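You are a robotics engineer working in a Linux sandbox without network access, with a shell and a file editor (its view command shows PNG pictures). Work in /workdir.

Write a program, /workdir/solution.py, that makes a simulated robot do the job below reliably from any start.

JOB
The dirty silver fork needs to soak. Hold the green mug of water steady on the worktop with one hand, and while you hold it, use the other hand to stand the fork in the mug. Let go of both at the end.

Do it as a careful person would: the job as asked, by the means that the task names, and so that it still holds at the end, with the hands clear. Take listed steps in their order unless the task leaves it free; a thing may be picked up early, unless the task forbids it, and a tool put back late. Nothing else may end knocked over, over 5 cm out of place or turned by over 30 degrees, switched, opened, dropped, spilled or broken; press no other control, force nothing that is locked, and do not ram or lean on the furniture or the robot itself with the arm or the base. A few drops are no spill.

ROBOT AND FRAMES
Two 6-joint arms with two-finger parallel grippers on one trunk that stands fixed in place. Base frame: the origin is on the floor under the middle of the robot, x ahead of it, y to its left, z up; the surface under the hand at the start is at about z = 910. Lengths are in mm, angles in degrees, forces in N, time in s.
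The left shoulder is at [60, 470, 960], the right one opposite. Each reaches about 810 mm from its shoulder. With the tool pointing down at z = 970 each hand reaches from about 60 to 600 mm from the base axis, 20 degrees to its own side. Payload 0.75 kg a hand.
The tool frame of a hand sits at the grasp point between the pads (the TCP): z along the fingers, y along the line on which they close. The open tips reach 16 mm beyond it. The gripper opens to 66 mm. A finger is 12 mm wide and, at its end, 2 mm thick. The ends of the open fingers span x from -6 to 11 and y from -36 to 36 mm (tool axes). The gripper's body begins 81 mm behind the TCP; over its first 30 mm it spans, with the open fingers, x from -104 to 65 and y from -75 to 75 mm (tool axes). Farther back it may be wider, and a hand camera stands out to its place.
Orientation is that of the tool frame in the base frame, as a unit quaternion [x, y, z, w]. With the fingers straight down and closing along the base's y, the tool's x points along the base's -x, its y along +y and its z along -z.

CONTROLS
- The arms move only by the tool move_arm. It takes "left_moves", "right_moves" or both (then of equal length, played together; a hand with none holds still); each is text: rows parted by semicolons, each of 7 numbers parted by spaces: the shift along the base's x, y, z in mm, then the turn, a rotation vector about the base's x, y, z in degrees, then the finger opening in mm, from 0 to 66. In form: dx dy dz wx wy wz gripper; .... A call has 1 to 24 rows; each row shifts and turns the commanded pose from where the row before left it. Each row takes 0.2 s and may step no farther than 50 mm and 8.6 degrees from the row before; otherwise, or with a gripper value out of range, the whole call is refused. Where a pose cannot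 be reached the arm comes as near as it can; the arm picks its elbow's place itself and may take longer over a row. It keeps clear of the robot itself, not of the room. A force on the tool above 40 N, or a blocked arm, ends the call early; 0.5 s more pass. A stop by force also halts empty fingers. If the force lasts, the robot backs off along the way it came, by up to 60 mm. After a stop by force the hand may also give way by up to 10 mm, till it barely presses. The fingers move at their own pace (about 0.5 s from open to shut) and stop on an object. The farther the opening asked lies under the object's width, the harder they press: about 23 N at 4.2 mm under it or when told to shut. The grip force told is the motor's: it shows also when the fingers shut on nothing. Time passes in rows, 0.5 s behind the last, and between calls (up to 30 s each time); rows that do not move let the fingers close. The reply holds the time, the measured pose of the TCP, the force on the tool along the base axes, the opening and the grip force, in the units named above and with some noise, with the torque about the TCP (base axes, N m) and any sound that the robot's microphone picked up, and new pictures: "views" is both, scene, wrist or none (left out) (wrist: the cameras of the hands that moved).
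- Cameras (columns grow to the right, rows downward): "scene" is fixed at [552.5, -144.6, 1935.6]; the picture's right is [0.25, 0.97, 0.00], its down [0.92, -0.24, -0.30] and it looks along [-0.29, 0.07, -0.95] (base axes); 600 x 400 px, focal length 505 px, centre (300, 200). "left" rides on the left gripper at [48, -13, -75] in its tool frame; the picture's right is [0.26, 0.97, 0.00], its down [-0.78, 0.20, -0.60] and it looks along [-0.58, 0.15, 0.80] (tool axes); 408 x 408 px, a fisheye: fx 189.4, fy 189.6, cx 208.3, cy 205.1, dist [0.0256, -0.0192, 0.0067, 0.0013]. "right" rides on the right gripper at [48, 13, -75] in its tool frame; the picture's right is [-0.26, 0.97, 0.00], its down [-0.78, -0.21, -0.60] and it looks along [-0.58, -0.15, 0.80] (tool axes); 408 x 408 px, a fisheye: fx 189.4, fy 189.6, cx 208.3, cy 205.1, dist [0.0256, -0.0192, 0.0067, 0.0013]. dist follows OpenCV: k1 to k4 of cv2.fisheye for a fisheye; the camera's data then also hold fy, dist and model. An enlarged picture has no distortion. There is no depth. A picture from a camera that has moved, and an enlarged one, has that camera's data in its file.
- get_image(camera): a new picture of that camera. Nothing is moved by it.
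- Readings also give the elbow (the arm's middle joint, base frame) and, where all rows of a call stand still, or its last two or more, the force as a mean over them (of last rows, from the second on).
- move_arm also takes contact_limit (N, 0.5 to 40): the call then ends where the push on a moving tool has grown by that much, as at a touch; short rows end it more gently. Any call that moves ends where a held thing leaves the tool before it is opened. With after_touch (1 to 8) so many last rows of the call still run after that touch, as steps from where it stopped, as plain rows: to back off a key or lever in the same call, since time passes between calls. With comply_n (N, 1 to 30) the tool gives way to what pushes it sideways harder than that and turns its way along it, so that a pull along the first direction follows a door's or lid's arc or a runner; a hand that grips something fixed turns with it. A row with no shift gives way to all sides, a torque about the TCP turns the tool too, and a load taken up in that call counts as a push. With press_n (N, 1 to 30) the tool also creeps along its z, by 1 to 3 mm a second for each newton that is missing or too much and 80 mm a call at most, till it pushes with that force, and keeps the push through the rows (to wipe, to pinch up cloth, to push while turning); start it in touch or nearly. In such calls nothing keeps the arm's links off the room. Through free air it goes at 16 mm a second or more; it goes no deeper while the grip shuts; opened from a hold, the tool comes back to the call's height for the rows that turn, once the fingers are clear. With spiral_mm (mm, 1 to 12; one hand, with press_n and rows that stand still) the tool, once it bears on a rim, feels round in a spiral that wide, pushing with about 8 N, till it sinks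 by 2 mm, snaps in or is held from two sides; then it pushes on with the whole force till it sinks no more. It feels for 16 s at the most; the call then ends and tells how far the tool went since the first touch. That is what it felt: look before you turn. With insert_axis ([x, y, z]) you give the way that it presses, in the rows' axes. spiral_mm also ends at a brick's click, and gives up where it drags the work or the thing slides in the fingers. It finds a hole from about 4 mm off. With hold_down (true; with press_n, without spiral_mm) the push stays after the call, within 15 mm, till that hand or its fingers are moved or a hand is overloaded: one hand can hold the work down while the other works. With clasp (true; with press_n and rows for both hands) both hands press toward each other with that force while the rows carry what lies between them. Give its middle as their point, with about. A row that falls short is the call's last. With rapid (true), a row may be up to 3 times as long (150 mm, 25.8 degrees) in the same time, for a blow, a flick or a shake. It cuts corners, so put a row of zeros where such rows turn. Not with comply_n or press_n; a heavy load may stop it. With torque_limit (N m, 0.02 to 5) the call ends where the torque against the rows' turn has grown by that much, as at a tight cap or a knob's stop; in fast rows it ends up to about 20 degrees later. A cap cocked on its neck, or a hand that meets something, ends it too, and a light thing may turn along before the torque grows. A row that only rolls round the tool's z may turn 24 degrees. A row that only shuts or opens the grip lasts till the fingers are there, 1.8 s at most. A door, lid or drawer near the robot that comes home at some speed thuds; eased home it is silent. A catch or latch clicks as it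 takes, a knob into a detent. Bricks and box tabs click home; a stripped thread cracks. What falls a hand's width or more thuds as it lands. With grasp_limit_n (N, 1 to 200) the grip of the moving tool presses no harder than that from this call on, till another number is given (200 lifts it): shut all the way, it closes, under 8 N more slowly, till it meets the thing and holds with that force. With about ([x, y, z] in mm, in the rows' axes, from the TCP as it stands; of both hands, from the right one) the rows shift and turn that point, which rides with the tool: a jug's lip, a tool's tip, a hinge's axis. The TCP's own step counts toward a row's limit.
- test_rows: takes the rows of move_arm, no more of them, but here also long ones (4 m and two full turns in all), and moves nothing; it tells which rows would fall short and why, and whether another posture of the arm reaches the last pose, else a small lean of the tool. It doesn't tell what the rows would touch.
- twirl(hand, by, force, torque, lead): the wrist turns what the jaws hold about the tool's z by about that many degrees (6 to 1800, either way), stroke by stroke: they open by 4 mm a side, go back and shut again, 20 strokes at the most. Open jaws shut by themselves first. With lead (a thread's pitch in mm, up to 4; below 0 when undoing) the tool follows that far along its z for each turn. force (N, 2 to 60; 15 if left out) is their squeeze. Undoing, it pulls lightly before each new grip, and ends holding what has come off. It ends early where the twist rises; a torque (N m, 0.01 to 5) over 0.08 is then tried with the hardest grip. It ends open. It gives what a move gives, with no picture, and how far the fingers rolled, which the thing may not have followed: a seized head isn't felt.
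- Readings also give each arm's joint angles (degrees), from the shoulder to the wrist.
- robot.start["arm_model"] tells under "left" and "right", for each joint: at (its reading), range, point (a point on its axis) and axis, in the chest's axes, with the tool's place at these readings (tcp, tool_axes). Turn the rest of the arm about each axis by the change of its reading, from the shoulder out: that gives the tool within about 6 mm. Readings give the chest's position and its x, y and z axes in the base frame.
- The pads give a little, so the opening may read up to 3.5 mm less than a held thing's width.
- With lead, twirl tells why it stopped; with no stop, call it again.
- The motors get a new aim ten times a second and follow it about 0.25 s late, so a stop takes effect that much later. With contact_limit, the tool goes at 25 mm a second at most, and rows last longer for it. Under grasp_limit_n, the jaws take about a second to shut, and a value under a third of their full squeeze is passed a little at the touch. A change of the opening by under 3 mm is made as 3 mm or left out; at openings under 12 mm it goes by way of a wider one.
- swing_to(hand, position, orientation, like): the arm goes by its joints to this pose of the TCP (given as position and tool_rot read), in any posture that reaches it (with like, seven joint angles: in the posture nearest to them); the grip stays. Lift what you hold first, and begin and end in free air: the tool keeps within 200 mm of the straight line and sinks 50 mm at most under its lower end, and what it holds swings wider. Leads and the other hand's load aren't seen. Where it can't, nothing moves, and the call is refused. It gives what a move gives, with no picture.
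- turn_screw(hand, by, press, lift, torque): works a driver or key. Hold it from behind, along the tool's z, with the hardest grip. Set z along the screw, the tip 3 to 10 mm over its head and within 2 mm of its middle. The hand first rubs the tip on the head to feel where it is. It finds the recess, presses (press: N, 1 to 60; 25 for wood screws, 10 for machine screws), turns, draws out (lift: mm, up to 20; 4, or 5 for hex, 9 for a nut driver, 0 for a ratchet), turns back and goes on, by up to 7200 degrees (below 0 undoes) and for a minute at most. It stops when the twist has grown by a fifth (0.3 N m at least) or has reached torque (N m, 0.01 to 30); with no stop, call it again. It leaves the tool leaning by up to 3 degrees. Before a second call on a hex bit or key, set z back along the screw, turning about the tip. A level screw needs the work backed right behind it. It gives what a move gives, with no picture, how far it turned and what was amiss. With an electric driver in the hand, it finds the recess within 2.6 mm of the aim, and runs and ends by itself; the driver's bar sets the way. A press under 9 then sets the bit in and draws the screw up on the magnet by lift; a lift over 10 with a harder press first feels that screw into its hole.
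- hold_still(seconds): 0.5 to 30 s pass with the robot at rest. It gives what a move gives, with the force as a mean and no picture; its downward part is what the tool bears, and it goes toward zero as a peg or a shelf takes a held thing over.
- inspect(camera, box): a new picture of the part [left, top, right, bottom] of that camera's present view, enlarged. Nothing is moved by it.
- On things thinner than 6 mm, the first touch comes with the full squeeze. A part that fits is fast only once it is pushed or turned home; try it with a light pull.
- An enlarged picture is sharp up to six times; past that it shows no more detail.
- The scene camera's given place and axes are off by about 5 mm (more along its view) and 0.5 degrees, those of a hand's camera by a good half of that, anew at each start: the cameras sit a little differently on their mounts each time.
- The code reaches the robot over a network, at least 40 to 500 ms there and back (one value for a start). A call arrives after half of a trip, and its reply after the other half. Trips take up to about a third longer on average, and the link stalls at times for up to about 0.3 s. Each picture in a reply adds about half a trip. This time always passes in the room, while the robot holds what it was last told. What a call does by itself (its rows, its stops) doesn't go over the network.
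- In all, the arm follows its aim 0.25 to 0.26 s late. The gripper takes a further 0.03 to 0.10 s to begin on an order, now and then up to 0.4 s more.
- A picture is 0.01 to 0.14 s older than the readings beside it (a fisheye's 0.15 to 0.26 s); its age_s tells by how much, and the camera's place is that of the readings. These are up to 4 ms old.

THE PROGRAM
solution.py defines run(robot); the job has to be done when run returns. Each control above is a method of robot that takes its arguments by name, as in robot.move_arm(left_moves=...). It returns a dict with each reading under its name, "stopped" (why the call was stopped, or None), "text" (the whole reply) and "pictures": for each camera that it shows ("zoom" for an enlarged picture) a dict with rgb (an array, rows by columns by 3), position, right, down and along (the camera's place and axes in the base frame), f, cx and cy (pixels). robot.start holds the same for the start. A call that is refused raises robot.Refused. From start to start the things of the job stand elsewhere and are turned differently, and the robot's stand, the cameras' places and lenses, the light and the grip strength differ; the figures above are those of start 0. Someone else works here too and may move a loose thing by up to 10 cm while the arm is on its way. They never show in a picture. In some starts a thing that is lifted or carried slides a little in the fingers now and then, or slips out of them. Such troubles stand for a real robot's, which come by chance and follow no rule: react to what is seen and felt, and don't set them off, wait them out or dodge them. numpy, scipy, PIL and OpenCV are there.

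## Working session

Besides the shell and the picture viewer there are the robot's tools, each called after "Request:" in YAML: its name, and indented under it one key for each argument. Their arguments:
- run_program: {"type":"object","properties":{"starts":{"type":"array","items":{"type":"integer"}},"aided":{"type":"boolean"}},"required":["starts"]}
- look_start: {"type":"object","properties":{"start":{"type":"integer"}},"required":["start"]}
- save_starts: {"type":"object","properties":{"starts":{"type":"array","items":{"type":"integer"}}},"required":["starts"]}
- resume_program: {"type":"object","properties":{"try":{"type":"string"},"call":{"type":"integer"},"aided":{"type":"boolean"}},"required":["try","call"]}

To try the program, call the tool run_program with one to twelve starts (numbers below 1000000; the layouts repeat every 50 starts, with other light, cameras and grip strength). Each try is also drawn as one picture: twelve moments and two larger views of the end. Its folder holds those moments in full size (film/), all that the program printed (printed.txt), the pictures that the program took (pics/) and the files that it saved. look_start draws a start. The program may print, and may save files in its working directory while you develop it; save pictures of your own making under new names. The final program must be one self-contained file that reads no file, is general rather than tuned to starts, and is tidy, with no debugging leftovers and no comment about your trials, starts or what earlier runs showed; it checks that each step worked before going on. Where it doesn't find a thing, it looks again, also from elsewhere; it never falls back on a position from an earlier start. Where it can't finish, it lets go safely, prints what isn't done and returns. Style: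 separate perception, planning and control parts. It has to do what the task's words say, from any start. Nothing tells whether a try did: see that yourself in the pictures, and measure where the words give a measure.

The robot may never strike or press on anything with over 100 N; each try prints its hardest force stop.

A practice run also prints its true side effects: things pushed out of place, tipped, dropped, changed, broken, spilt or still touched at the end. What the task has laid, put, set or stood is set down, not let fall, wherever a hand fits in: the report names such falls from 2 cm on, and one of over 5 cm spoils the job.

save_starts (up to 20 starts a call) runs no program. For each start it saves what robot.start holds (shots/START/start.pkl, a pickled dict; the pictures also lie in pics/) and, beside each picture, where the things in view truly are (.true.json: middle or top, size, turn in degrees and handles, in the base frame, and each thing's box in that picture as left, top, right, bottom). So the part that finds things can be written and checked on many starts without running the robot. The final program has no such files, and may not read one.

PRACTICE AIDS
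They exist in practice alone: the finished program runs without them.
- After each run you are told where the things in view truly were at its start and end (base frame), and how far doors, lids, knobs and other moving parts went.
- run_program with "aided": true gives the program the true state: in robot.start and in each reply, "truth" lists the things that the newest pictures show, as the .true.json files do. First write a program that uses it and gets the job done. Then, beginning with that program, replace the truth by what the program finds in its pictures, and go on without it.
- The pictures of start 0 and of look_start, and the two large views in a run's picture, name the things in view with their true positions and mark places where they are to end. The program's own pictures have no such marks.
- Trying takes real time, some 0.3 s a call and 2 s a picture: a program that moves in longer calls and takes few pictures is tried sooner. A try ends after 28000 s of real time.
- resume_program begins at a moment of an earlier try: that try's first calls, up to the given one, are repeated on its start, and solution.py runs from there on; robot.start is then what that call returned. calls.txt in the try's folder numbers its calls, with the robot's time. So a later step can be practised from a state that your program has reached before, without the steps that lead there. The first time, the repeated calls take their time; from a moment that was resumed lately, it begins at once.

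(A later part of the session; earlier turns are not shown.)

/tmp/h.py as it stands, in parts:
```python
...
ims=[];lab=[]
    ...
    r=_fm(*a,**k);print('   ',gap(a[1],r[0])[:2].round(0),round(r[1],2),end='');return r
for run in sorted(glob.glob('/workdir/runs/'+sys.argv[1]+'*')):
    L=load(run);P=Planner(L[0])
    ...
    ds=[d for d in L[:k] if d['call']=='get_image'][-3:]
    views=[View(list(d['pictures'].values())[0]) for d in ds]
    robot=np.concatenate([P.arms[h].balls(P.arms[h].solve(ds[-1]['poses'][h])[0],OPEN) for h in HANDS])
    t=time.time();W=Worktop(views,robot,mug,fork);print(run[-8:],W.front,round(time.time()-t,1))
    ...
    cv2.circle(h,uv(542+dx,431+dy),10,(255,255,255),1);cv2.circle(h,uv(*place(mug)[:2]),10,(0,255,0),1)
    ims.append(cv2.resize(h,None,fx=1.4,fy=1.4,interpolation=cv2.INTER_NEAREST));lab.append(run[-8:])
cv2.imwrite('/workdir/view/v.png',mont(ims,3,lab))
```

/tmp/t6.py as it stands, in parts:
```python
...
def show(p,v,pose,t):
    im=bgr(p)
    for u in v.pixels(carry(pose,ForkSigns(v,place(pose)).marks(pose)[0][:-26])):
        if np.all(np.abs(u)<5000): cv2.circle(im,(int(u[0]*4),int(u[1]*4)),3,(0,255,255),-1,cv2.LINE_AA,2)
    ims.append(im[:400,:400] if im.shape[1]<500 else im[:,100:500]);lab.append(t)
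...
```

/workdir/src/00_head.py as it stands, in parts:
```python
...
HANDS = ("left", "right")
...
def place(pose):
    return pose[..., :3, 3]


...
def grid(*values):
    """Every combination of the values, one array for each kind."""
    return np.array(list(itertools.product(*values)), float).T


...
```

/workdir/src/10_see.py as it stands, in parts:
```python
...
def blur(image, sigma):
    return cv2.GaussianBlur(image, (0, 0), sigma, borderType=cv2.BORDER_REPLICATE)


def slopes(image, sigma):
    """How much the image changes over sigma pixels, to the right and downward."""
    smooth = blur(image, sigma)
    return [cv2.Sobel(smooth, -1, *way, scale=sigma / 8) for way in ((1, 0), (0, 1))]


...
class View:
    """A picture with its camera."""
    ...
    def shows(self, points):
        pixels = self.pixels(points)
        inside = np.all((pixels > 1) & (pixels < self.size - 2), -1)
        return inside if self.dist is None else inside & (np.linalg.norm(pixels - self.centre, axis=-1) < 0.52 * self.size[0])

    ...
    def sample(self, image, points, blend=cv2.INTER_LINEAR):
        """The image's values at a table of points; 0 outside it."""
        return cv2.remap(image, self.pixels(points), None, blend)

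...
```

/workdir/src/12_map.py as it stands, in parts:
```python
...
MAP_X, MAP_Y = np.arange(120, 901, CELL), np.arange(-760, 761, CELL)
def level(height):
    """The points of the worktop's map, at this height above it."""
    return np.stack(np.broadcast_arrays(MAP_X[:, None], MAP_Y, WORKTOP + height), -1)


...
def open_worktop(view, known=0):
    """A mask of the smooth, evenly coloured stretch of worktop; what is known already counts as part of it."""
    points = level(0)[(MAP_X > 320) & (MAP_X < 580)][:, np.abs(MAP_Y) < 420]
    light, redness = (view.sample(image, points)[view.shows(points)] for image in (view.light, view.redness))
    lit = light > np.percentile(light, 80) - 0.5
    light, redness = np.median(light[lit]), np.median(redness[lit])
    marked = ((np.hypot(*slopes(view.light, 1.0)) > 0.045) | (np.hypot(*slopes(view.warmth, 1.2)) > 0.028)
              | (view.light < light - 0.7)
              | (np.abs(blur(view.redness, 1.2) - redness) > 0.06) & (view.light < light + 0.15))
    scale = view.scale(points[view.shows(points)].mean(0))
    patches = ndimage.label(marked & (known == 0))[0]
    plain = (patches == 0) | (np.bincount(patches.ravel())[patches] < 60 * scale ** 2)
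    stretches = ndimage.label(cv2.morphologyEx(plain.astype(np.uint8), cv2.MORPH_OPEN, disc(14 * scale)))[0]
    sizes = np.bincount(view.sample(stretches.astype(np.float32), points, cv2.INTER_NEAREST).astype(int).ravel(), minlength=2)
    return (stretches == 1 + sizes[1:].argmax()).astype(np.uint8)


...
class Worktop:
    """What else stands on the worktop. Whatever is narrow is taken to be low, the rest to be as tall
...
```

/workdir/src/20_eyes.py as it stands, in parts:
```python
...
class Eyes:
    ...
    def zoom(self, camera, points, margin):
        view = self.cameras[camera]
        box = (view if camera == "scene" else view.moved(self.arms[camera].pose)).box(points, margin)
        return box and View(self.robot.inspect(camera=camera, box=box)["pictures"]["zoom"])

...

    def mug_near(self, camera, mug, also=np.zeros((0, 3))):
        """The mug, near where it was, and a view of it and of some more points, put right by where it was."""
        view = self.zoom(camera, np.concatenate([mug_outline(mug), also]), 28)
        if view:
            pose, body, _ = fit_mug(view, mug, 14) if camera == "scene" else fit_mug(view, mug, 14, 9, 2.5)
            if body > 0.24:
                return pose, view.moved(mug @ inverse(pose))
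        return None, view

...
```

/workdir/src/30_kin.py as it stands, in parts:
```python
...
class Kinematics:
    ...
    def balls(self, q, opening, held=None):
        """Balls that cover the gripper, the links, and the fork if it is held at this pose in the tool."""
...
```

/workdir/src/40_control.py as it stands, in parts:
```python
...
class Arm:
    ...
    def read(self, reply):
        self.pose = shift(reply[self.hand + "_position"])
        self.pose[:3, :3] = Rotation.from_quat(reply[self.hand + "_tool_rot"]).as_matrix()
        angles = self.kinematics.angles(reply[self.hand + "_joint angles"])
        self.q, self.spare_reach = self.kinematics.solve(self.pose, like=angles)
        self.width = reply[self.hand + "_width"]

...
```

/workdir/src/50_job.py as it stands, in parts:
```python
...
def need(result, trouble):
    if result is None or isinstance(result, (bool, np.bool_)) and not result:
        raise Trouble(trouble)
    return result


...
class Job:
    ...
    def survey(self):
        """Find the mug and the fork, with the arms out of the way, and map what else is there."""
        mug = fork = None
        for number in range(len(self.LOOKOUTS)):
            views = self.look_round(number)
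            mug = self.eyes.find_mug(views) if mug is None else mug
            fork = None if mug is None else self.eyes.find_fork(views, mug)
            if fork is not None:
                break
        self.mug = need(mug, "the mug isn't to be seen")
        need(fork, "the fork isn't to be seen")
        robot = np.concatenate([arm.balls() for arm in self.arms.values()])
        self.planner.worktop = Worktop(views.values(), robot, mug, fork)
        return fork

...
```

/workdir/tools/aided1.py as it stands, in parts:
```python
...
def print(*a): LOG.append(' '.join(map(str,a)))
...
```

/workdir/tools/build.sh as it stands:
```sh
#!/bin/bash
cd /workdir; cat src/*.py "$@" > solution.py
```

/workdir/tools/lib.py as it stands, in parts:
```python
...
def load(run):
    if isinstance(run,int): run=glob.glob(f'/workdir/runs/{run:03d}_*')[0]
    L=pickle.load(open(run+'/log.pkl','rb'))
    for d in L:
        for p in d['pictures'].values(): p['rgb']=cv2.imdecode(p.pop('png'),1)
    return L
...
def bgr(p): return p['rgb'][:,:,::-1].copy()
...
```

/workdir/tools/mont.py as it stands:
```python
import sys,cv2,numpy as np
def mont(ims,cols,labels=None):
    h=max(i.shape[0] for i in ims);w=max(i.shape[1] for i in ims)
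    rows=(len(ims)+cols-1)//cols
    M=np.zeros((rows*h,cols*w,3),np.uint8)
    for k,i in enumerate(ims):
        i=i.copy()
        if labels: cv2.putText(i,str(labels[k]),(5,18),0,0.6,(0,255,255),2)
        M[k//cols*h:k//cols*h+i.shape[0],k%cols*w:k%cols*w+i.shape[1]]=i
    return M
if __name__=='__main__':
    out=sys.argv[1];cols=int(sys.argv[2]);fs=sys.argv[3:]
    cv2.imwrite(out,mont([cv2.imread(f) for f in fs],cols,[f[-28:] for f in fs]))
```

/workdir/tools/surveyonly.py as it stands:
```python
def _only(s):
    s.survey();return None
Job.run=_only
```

View /workdir/view/v.png

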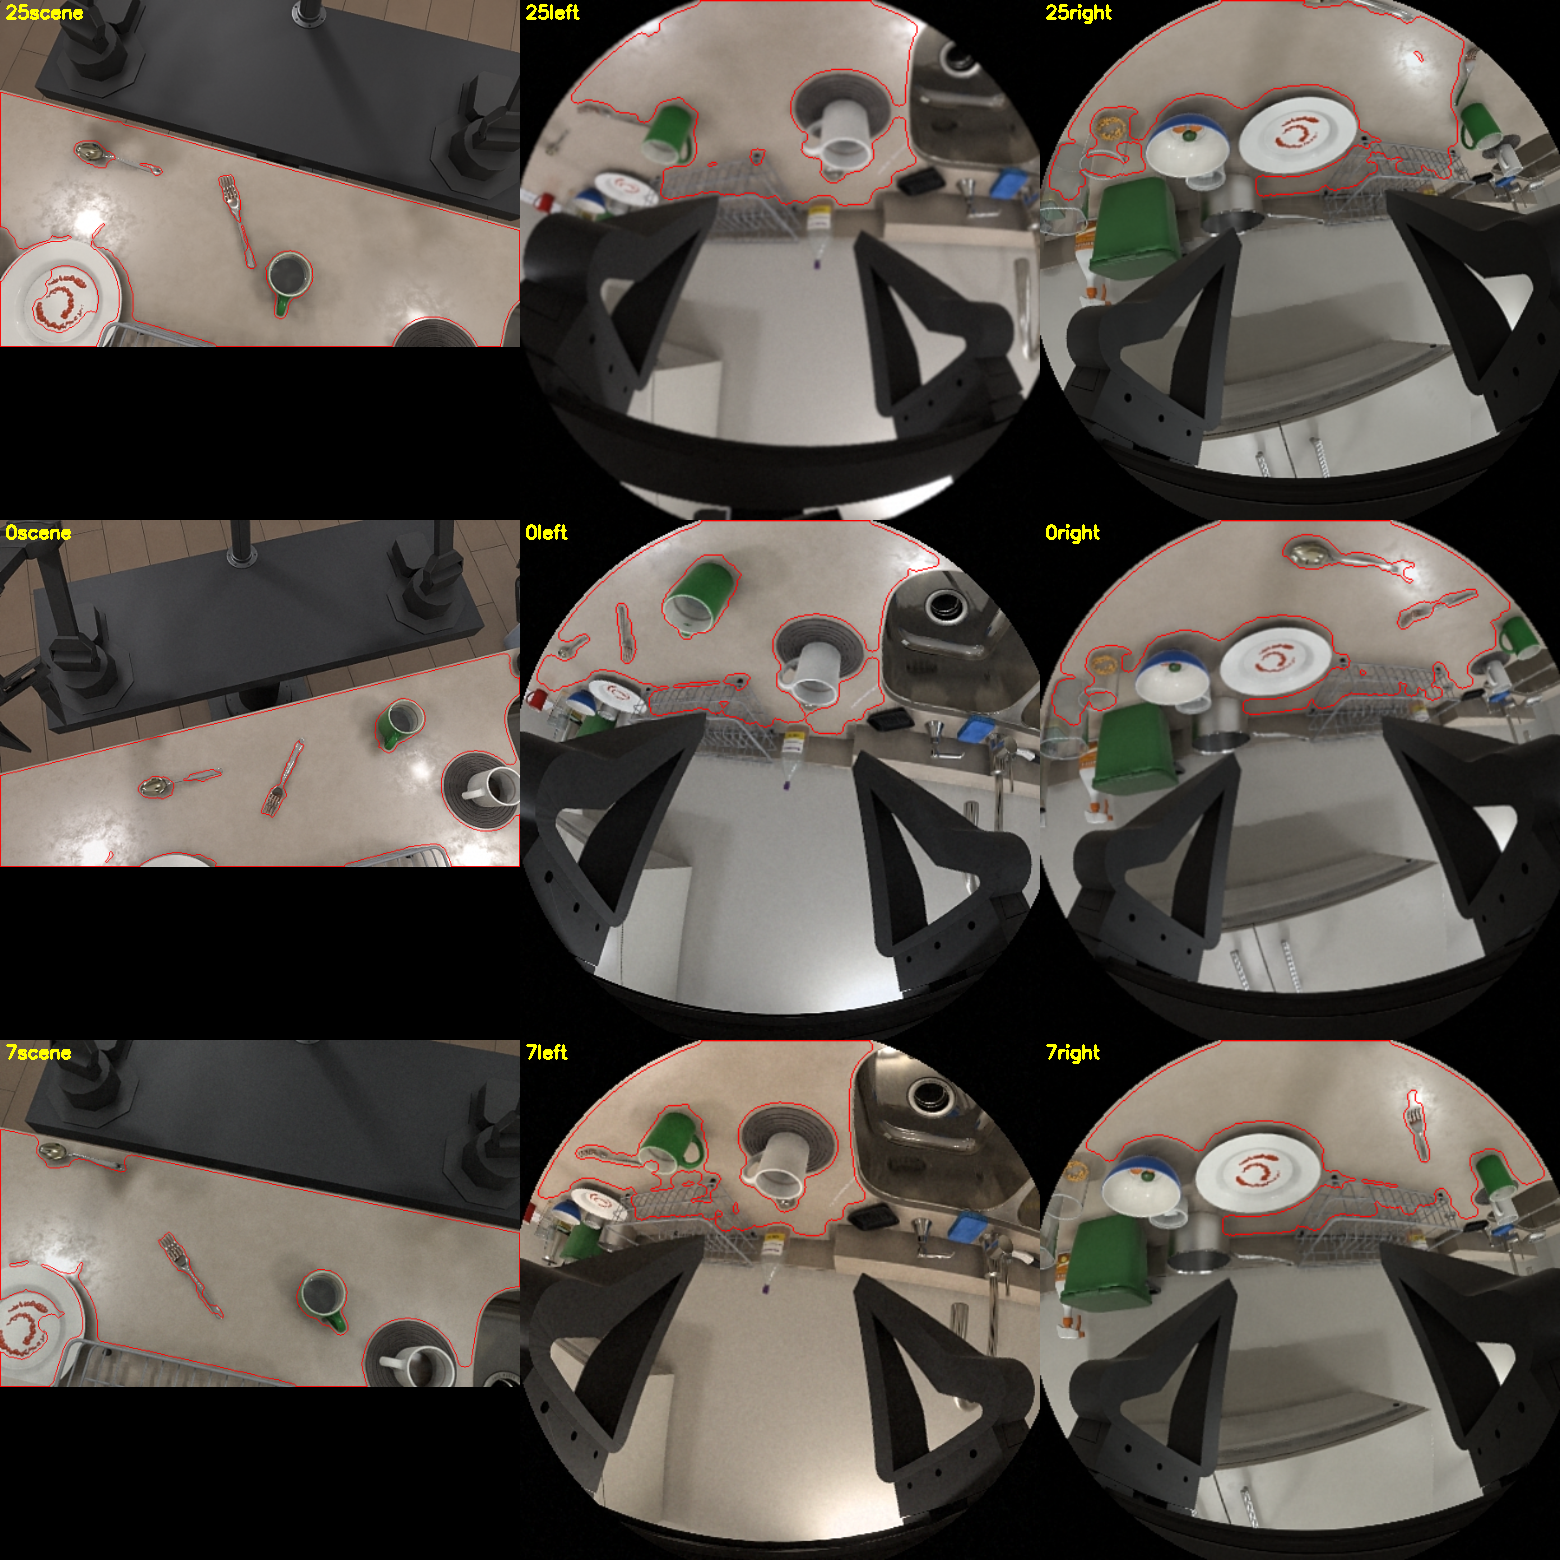

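```bash
cd /workdir && python3 - <<'E'
def sub(f,a,b):
    s=open(f).read();assert s.count(a)==1,(f,a,s.count(a));open(f,'w').write(s.replace(a,b))
sub('src/20_eyes.py','''    def mug_near(self''','''    def map_worktop(self, views, mug, fork):
        """What else stands there. The stretch behind the mug is enlarged, so that thin wires show."""
        stretch = place(mug) + grid((-50, 100, 250), (-220, 0, 140), (0, 100)).T
        zooms = filter(None, (self.zoom(hand, stretch, 0) for hand in HANDS))
        robot = np.concatenate([arm.balls() for arm in self.arms.values()])
        return Worktop([views["scene"], *zooms, *(views[hand] for hand in HANDS)], robot, mug, fork)

    def mug_near(self''')
sub('src/50_job.py','''        need(fork, "the fork isn't to be seen")
        robot = np.concatenate([arm.balls() for arm in self.arms.values()])
        self.planner.worktop = Worktop(views.values(), robot, mug, fork)
''','''        self.planner.worktop = self.eyes.map_worktop(views, mug, need(fork, "the fork isn't to be seen"))
''')
E
tools/build.sh tools/dev.py tools/devrun.py tools/surveyonly.py
sed -i 's/^def _only(s):/def _only(s):/' tools/surveyonly.py
```

```text
(no output)
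```

Request:
run_program:
  starts: [25,0,2,7,3,5]
  aided: true

```text
start 25: the program ran to its end; ended at 11 s after 9 calls; force stops 0; side effects: none; picture: runs/022_start25/film.png
truly, at the start (base frame, mm): dirty mug middle [472.0, 110.0, 957.0], turned 2.0 degrees; dirty fork middle [375.0, -15.0, 921.0], turned -147.0 degrees; mug coffee top [454.0, 109.0, 917.0], turned 2.0 degrees; dirty spoon middle [317.0, -300.0, 919.0], turned -90.0 degrees; dirty mug middle [540.0, 412.0, 963.0], turned -90.0 degrees; round trivet middle [538.0, 426.0, 913.0], turned -90.0 degrees
truly, at the end (base frame, mm): dirty mug middle [472.0, 110.0, 957.0], turned 2.0 degrees; dirty fork middle [375.0, -15.0, 921.0], turned -147.0 degrees; mug coffee top [454.0, 109.0, 917.0], turned 2.0 degrees; dirty spoon middle [317.0, -300.0, 919.0], turned -90.0 degrees; dirty mug middle [540.0, 412.0, 963.0], turned -90.0 degrees; round trivet middle [538.0, 426.0, 913.0], turned -90.0 degrees; sink stopper middle [285.0, 671.0, 918.0], turned -105.0 degrees; cereal bowl middle [585.0, -525.0, 944.0], turned -90.0 degrees; carrot end middle [573.0, -509.0, 924.0], turned -90.0 degrees; carrot end middle [571.0, -540.0, 924.0], turned -90.0 degrees; cucumber end middle [601.0, -525.0, 924.0], turned -90.0 degrees; dirty tumbler middle [540.0, -665.0, 956.0], turned -90.0 degrees
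Done: the fork stands in the mug, and both hands are clear.

start 0: the program ran to its end; ended at 12 s after 9 calls; force stops 0; side effects: none; picture: runs/022_start0/film.png
truly, at the start (base frame, mm): dirty mug middle [410.0, 220.0, 957.0], turned -43.0 degrees; dirty fork middle [447.0, -51.0, 921.0], turned -40.0 degrees; dirty spoon middle [400.0, -283.0, 919.0], turned -90.0 degrees; dirty mug middle [590.0, 362.0, 963.0], turned -90.0 degrees; round trivet middle [588.0, 376.0, 913.0], turned -90.0 degrees; dishwasher program dial middle [290.0, 179.0, 777.0], turned to 0.0 degrees (shut 0.0, open 240.0); cereal bowl middle [635.0, -575.0, 944.0], turned -90.0 degrees; sink stopper middle [335.0, 621.0, 918.0], turned -105.0 degrees; top drawer middle [512.0, -462.0, 779.0], slid to 0.0 (shut 0.0, open 475.0); cucumber end middle [651.0, -575.0, 924.0], turned -90.0 degrees; dirty tumbler middle [590.0, -715.0, 956.0], turned -90.0 degrees
truly, at the end (base frame, mm): dirty mug middle [410.0, 220.0, 957.0], turned -43.0 degrees; dirty fork middle [447.0, -51.0, 921.0], turned -40.0 degrees; mug coffee top [397.0, 232.0, 917.0], turned -43.0 degrees; dirty spoon middle [400.0, -283.0, 919.0], turned -90.0 degrees; sink stopper middle [335.0, 621.0, 918.0], turned -105.0 degrees; dirty mug middle [590.0, 362.0, 963.0], turned -90.0 degrees; round trivet middle [588.0, 376.0, 913.0], turned -90.0 degrees
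truly, parts that move: dishwasher program dial turns from 0 (shut) to 240 (open) degrees: 0 at the start, 0 to 0 on the way, 0 at the end; top drawer slides from 0 (shut) to 475 (open) mm: 0 at the start, 0 to 0 on the way, 0 at the end
Done: the fork stands in the mug, and both hands are clear.

start 2: the program ran to its end; ended at 11 s after 9 calls; force stops 0; side effects: none; picture: runs/022_start2/film.png
truly, at the start (base frame, mm): dirty mug middle [582.0, 194.0, 957.0], turned -90.0 degrees; dirty fork middle [455.0, 37.0, 921.0], turned 173.0 degrees; mug coffee top [582.0, 212.0, 917.0], turned -90.0 degrees; dirty spoon middle [400.0, -243.0, 919.0], turned -90.0 degrees; dirty mug middle [590.0, 362.0, 963.0], turned -90.0 degrees; round trivet middle [588.0, 376.0, 913.0], turned -90.0 degrees; dishwasher program dial middle [290.0, 179.0, 777.0], turned to 0.0 degrees (shut 0.0, open 240.0); carrot end middle [623.0, -559.0, 924.0], turned -90.0 degrees; sink stopper middle [335.0, 621.0, 918.0], turned -105.0 degrees; cereal bowl middle [635.0, -575.0, 944.0], turned -90.0 degrees; carrot end middle [621.0, -590.0, 924.0], turned -90.0 degrees; top drawer middle [512.0, -462.0, 779.0], slid to 0.0 (shut 0.0, open 475.0); cucumber end middle [651.0, -575.0, 924.0], turned -90.0 degrees; dirty tumbler middle [590.0, -715.0, 956.0], turned -90.0 degrees
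truly, at the end (base frame, mm): dirty mug middle [582.0, 194.0, 957.0], turned -90.0 degrees; dirty fork middle [455.0, 37.0, 921.0], turned 173.0 degrees; mug coffee top [582.0, 212.0, 917.0], turned -90.0 degrees; sink stopper middle [335.0, 621.0, 918.0], turned -105.0 degrees; dirty spoon middle [400.0, -243.0, 919.0], turned -90.0 degrees; dirty mug middle [590.0, 362.0, 963.0], turned -90.0 degrees; round trivet middle [588.0, 376.0, 913.0], turned -90.0 degrees
truly, parts that move: dishwasher program dial turns from 0 (shut) to 240 (open) degrees: 0 at the start, 0 to 0 on the way, 0 at the end; top drawer slides from 0 (shut) to 475 (open) mm: 0 at the start, 0 to 0 on the way, 0 at the end
Done: the fork stands in the mug, and both hands are clear.

start 7: the program ran to its end; ended at 12 s after 9 calls; force stops 0; side effects: none; picture: runs/022_start7/film.png
truly, at the start (base frame, mm): dirty mug middle [462.0, 145.0, 957.0], turned 42.0 degrees; dirty fork middle [460.0, -114.0, 921.0], turned -132.0 degrees; mug coffee top [449.0, 133.0, 917.0], turned 42.0 degrees; dirty mug middle [540.0, 312.0, 963.0], turned -90.0 degrees; round trivet middle [538.0, 326.0, 913.0], turned -90.0 degrees; dishwasher program dial middle [240.0, 129.0, 777.0], turned to 0.0 degrees (shut 0.0, open 240.0); dirty spoon middle [265.0, -400.0, 919.0], turned -90.0 degrees
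truly, at the end (base frame, mm): dirty mug middle [462.0, 145.0, 957.0], turned 42.0 degrees; dirty fork middle [460.0, -114.0, 921.0], turned -132.0 degrees; mug coffee top [449.0, 133.0, 917.0], turned 42.0 degrees; dirty spoon middle [265.0, -400.0, 919.0], turned -90.0 degrees; sink stopper middle [285.0, 571.0, 918.0], turned -105.0 degrees; dirty mug middle [540.0, 312.0, 963.0], turned -90.0 degrees; round trivet middle [538.0, 326.0, 913.0], turned -90.0 degrees; cereal bowl middle [585.0, -625.0, 944.0], turned -90.0 degrees; dirty dinner plate middle [625.0, -405.0, 922.0], turned -90.0 degrees; carrot end middle [571.0, -640.0, 924.0], turned -90.0 degrees
truly, parts that move: dishwasher program dial turns from 0 (shut) to 240 (open) degrees: 0 at the start, 0 to 0 on the way, 0 at the end
Done: the fork stands in the mug, and both hands are clear.

start 3: the program ran to its end; ended at 12 s after 9 calls; force stops 0; side effects: none; picture: runs/022_start3/film.png
truly, at the start (base frame, mm): dirty mug middle [514.0, 119.0, 957.0], turned 100.0 degrees; dirty fork middle [317.0, -101.0, 921.0], turned 44.0 degrees; mug coffee top [517.0, 101.0, 917.0], turned 100.0 degrees; sink stopper middle [285.0, 621.0, 918.0], turned -105.0 degrees; dirty spoon middle [350.0, -436.0, 919.0], turned -90.0 degrees
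truly, at the end (base frame, mm): dirty mug middle [514.0, 119.0, 957.0], turned 100.0 degrees; dirty fork middle [317.0, -101.0, 921.0], turned 44.0 degrees; mug coffee top [517.0, 101.0, 917.0], turned 100.0 degrees; dirty spoon middle [350.0, -436.0, 919.0], turned -90.0 degrees; dirty mug middle [540.0, 362.0, 963.0], turned -90.0 degrees; sink stopper middle [285.0, 621.0, 918.0], turned -105.0 degrees; round trivet middle [538.0, 376.0, 913.0], turned -90.0 degrees; carrot end middle [573.0, -559.0, 924.0], turned -90.0 degrees; cereal bowl middle [585.0, -575.0, 944.0], turned -90.0 degrees; carrot end middle [571.0, -590.0, 924.0], turned -90.0 degrees; cucumber end middle [601.0, -575.0, 924.0], turned -90.0 degrees; dirty dinner plate middle [625.0, -355.0, 922.0], turned -90.0 degrees
Done: the fork stands in the mug, and both hands are clear.

start 5: the program ran to its end; ended at 11 s after 9 calls; force stops 0; side effects: none; picture: runs/022_start5/film.png
truly, at the start (base frame, mm): dirty mug middle [417.0, 113.0, 957.0], turned -65.0 degrees; dirty fork middle [435.0, -108.0, 921.0], turned -20.0 degrees; mug coffee top [409.0, 129.0, 917.0], turned -65.0 degrees; dirty spoon middle [400.0, -266.0, 919.0], turned -90.0 degrees; dishwasher program dial middle [290.0, 179.0, 777.0], turned to 0.0 degrees (shut 0.0, open 240.0)
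truly, at the end (base frame, mm): dirty mug middle [417.0, 113.0, 957.0], turned -65.0 degrees; dirty fork middle [435.0, -108.0, 921.0], turned -20.0 degrees; mug coffee top [409.0, 129.0, 917.0], turned -65.0 degrees; dirty spoon middle [400.0, -266.0, 919.0], turned -90.0 degrees; sink stopper middle [335.0, 621.0, 918.0], turned -105.0 degrees; dirty mug middle [590.0, 362.0, 963.0], turned -90.0 degrees; round trivet middle [588.0, 376.0, 913.0], turned -90.0 degrees; cereal bowl middle [635.0, -575.0, 944.0], turned -90.0 degrees
truly, parts that move: dishwasher program dial turns from 0 (shut) to 240 (open) degrees: 0 at the start, 0 to 0 on the way, 0 at the end
Done: the fork stands in the mug, and both hands are clear.
```

```bash
cd /workdir && python3 - <<'E'
s=open('/tmp/h.py').read()
s=s.replace("""    views=[View(list(d['pictures'].values())[0]) for d in ds]
""","""    zs=[d for d in L[:k] if d['call']=='inspect' and d['kw']['camera']!='scene'][-2:]
    views=[View(list(d['pictures'].values())[0]) for d in ds[:1]+zs+ds[1:]]
    for z in zs:
        p=z['pictures']['zoom'];im=bgr(p);cs,_=cv2.findContours(open_worktop(View(p)),cv2.RETR_LIST,cv2.CHAIN_APPROX_NONE);cv2.drawContours(im,cs,-1,(0,0,255),1);ims.append(cv2.resize(im,(274,274)));lab.append(str(round(p['f'])))
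""").replace("mont(ims,3,lab)","np.vstack([np.hstack(ims[6*i:6*i+6]) for i in range(len(ims)//6)])").replace("fx=1.4,fy=1.4","fx=274/196,fy=274/196").replace("h,None,fx","h[:,90:],None,fx")
open('/tmp/h.py','w').write(s)
E
python3 /tmp/h.py 022
```

```text
    [-1. -1.] 0.32    [ 6. -4.] 0.33    [-43. -41.] 0.28    [ 5. -5.] 0.36    [-46. -41.] 0.392_start0 288.0 1.1
    [-1. -1.] 0.31    [-18. -23.] 0.38    [  3. -15.] 0.41    [-19. -24.] 0.38    [  1. -18.] 0.452_start2 300.0 0.9
    [ 0. -1.] 0.29    [ 57. -49.] 0.23    [-16. -25.] 0.35    [ 57. -48.] 0.26    [-18. -26.] 0.43_start25 232.0 1.0
    [-0. -0.] 0.28    [-30.  39.] 0.24    [-19. -17.] 0.3    [-32.  38.] 0.37    [-20. -19.] 0.432_start3 236.0 0.9
    [-1. -0.] 0.29    [-29.  13.] 0.22    [14. 28.] 0.33    [-28.  13.] 0.31    [14. 26.] 0.342_start5 280.0 0.9
    [ 0. -1.] 0.33    [-15.  -9.] 0.37    [-6. 37.] 0.35    [-15. -10.] 0.37    [-7. 35.] 0.42_start7 240.0 0.9
```

View /workdir/view/v.png

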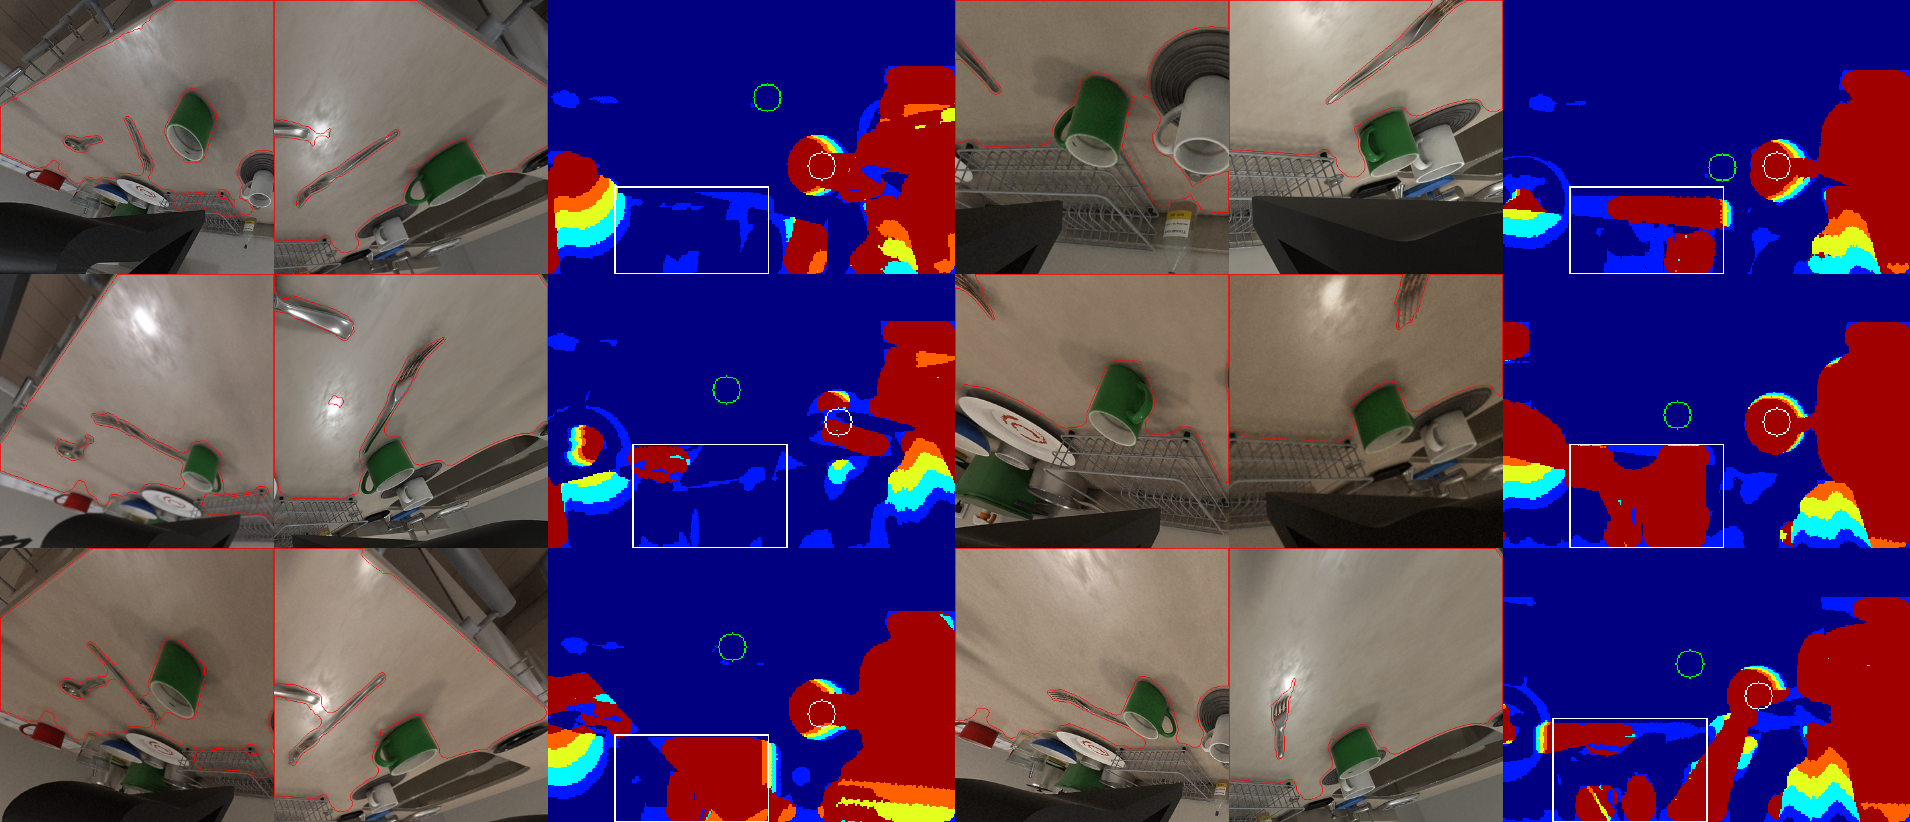

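```bash
cd /workdir && cat > /tmp/i.py <<'E'
exec(open('/workdir/tools/lib.py').read())
rows=[]
for run in sys.argv[1:]:
    L=load('/workdir/runs/'+run);row=[]
    for c in ('left','right'):
        p=[d for d in L if d['call']=='get_image' and c in d['pictures']][0]['pictures'][c];v=View(p)
        points=level(0)[(MAP_X>320)&(MAP_X<580)][:,np.abs(MAP_Y)<420]
        g=np.hypot(*slopes(v.light,1.0))
        fine=np.abs(blur(v.light,0.8)-blur(v.light,2.0))
        t=cv2.medianBlur(cv2.dilate(fine,np.ones((3,3))),5)
        w=blur(v.warmth,1.5)
        med=lambda im:np.median(v.sample(im,points)[v.shows(points)])
        print(run,c,round(med(t),4),round(med(w),3))
        a=cv2.applyColorMap(np.clip(t/0.04*255,0,255).astype(np.uint8),cv2.COLORMAP_JET)
        b=cv2.applyColorMap(np.clip((med(w)-w)/0.2*255+60,0,255).astype(np.uint8),cv2.COLORMAP_JET)
        sl=(slice(20,190),slice(0,260)) if c=='left' else (slice(20,190),slice(148,408))
        row+=[bgr(p)[sl],a[sl],b[sl]]
    rows.append(np.hstack(row))
cv2.imwrite('/workdir/view/v.png',np.vstack(rows))
E
python3 /tmp/i.py 022_start25 022_start0 022_start7 022_start3 022_start5 022_start2 021_start10 021_start20
```

```text
022_start25 left 0.0062 0.151
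022_start25 right 0.0119 0.121
022_start0 left 0.0091 0.121
022_start0 right 0.0118 0.121
022_start7 left 0.0167 0.26
022_start7 right 0.0079 0.157
022_start3 left 0.011 0.301
022_start3 right 0.0112 0.336
022_start5 left 0.0131 0.285
022_start5 right 0.0102 0.223
022_start2 left 0.0089 0.233
022_start2 right 0.0058 0.168
021_start10 left 0.0053 0.132
021_start10 right 0.0058 0.154
021_start20 left 0.0057 0.201
021_start20 right 0.0174 0.166
```

View /workdir/view/v.png

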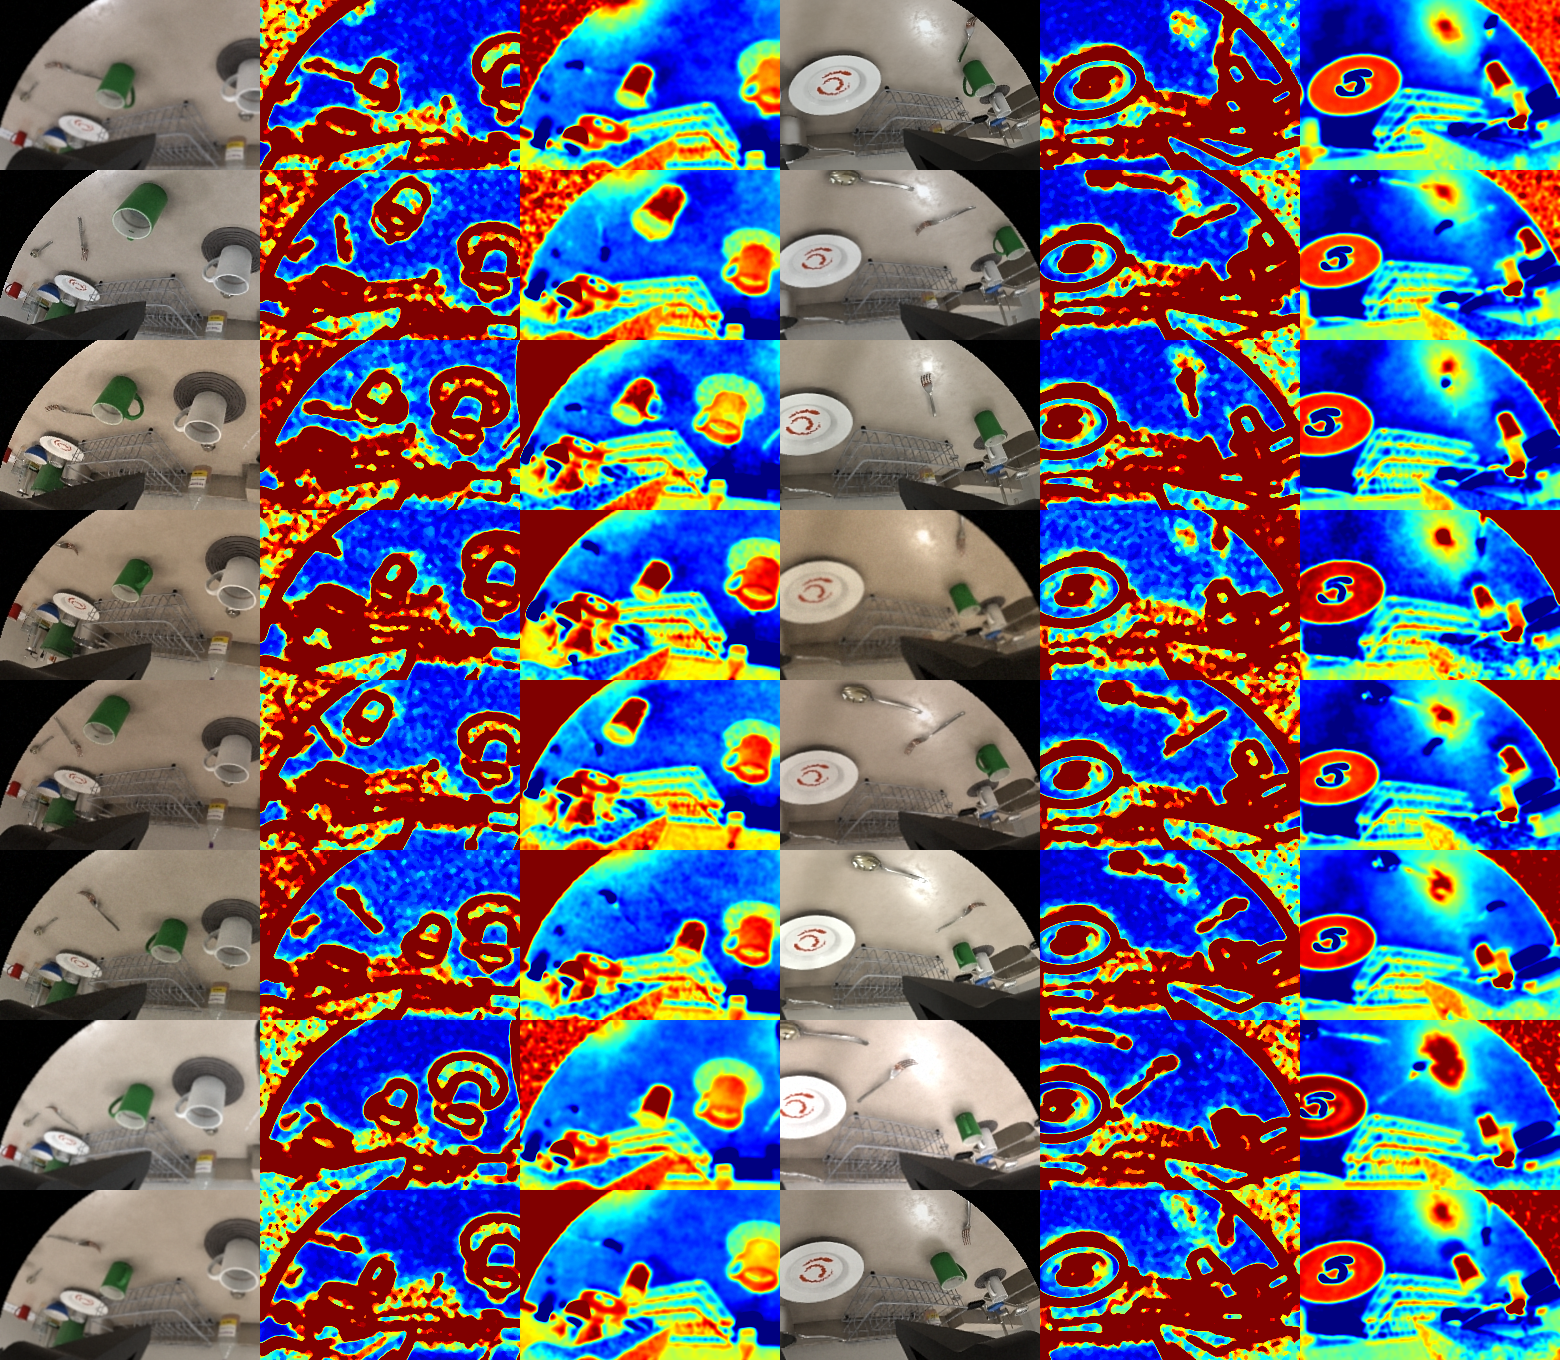

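```bash
cd /workdir && python3 - <<'E'
def sub(f,a,b):
    s=open(f).read();assert s.count(a)==1,(f,a,s.count(a));open(f,'w').write(s.replace(a,b))
s=open('src/20_eyes.py').read();a=s.index('    def map_worktop');b=s.index('    def mug_near');open('src/20_eyes.py','w').write(s[:a]+s[b:])
sub('src/50_job.py','''        self.planner.worktop = self.eyes.map_worktop(views, mug, need(fork, "the fork isn't to be seen"))
''','''        need(fork, "the fork isn't to be seen")
        robot = np.concatenate([arm.balls() for arm in self.arms.values()])
        self.planner.worktop = Worktop(views.values(), robot, mug, fork)
''')
sub('src/12_map.py','''    light, redness = (view.sample(image, points)[view.shows(points)] for image in (view.light, view.redness))
    lit = light > np.percentile(light, 80) - 0.5
    light, redness = np.median(light[lit]), np.median(redness[lit])
''','''    colours = view.sample(np.dstack([view.light, view.redness, view.warmth]), points)[view.shows(points)]
    light, redness, warmth = np.median(colours[colours[:, 0] > np.percentile(colours[:, 0], 80) - 0.5], 0)
''')
sub('src/12_map.py','''              | (view.light < light - 0.7)
''','''              | (view.light < light - 0.7)
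              | (blur(view.warmth, 1.5) < warmth - 0.03) & (blur(view.light, 1.5) < light - 0.05)
''')
s=open('/tmp/h.py').read()
a=s.index("    zs=[");b=s.index("    robot=")
s=s[:a]+"    views=[View(list(d['pictures'].values())[0]) for d in ds]\n"+s[b:]
s=s.replace("np.vstack([np.hstack(ims[6*i:6*i+6]) for i in range(len(ims)//6)])","mont(ims,4,lab)").replace("glob.glob('/workdir/runs/'+sys.argv[1]+'*')","sum([glob.glob('/workdir/runs/'+a+'*') for a in sys.argv[1:]],[])")
open('/tmp/h.py','w').write(s)
E
python3 /tmp/h.py 021 022_start3 022_start5 >/dev/null; cat /tmp/d.py | head -20
```

```text
exec(open('/workdir/tools/lib.py').read())
out=[]
for s in range(40):
    st,mug,fork=shot(s);v=View(st['pictures']['scene'])
    if fork is None: out.append((s,'nofork'));continue
    bare=cv2.filter2D(v.sample(open_worktop(v), level(7)), cv2.CV_32F, disc(12) / disc(12).sum())
    beside = carry(fork, fork_points(*grid(np.arange(-95, 96, 10), (-26, 26))))
    g=fork_guesses(v)
    out.append((s,round(float(bare[map_index(beside)].reshape(-1,2).mean(0).min()),2),[int(apart(x,fork)<35) for x in g]))
print(out)
L=load('/workdir/runs/019_start19')
for i in range(171,180):
    if L[i]['call']=='get_image' : print(i,[place(g).round(0) for g in fork_guesses(View(list(L[i]['pictures'].values())[0]))])
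for i in range(160,171):
    if L[i]['call']=='get_image' : print(i,[place(g).round(0) for g in fork_guesses(View(list(L[i]['pictures'].values())[0]))])
```

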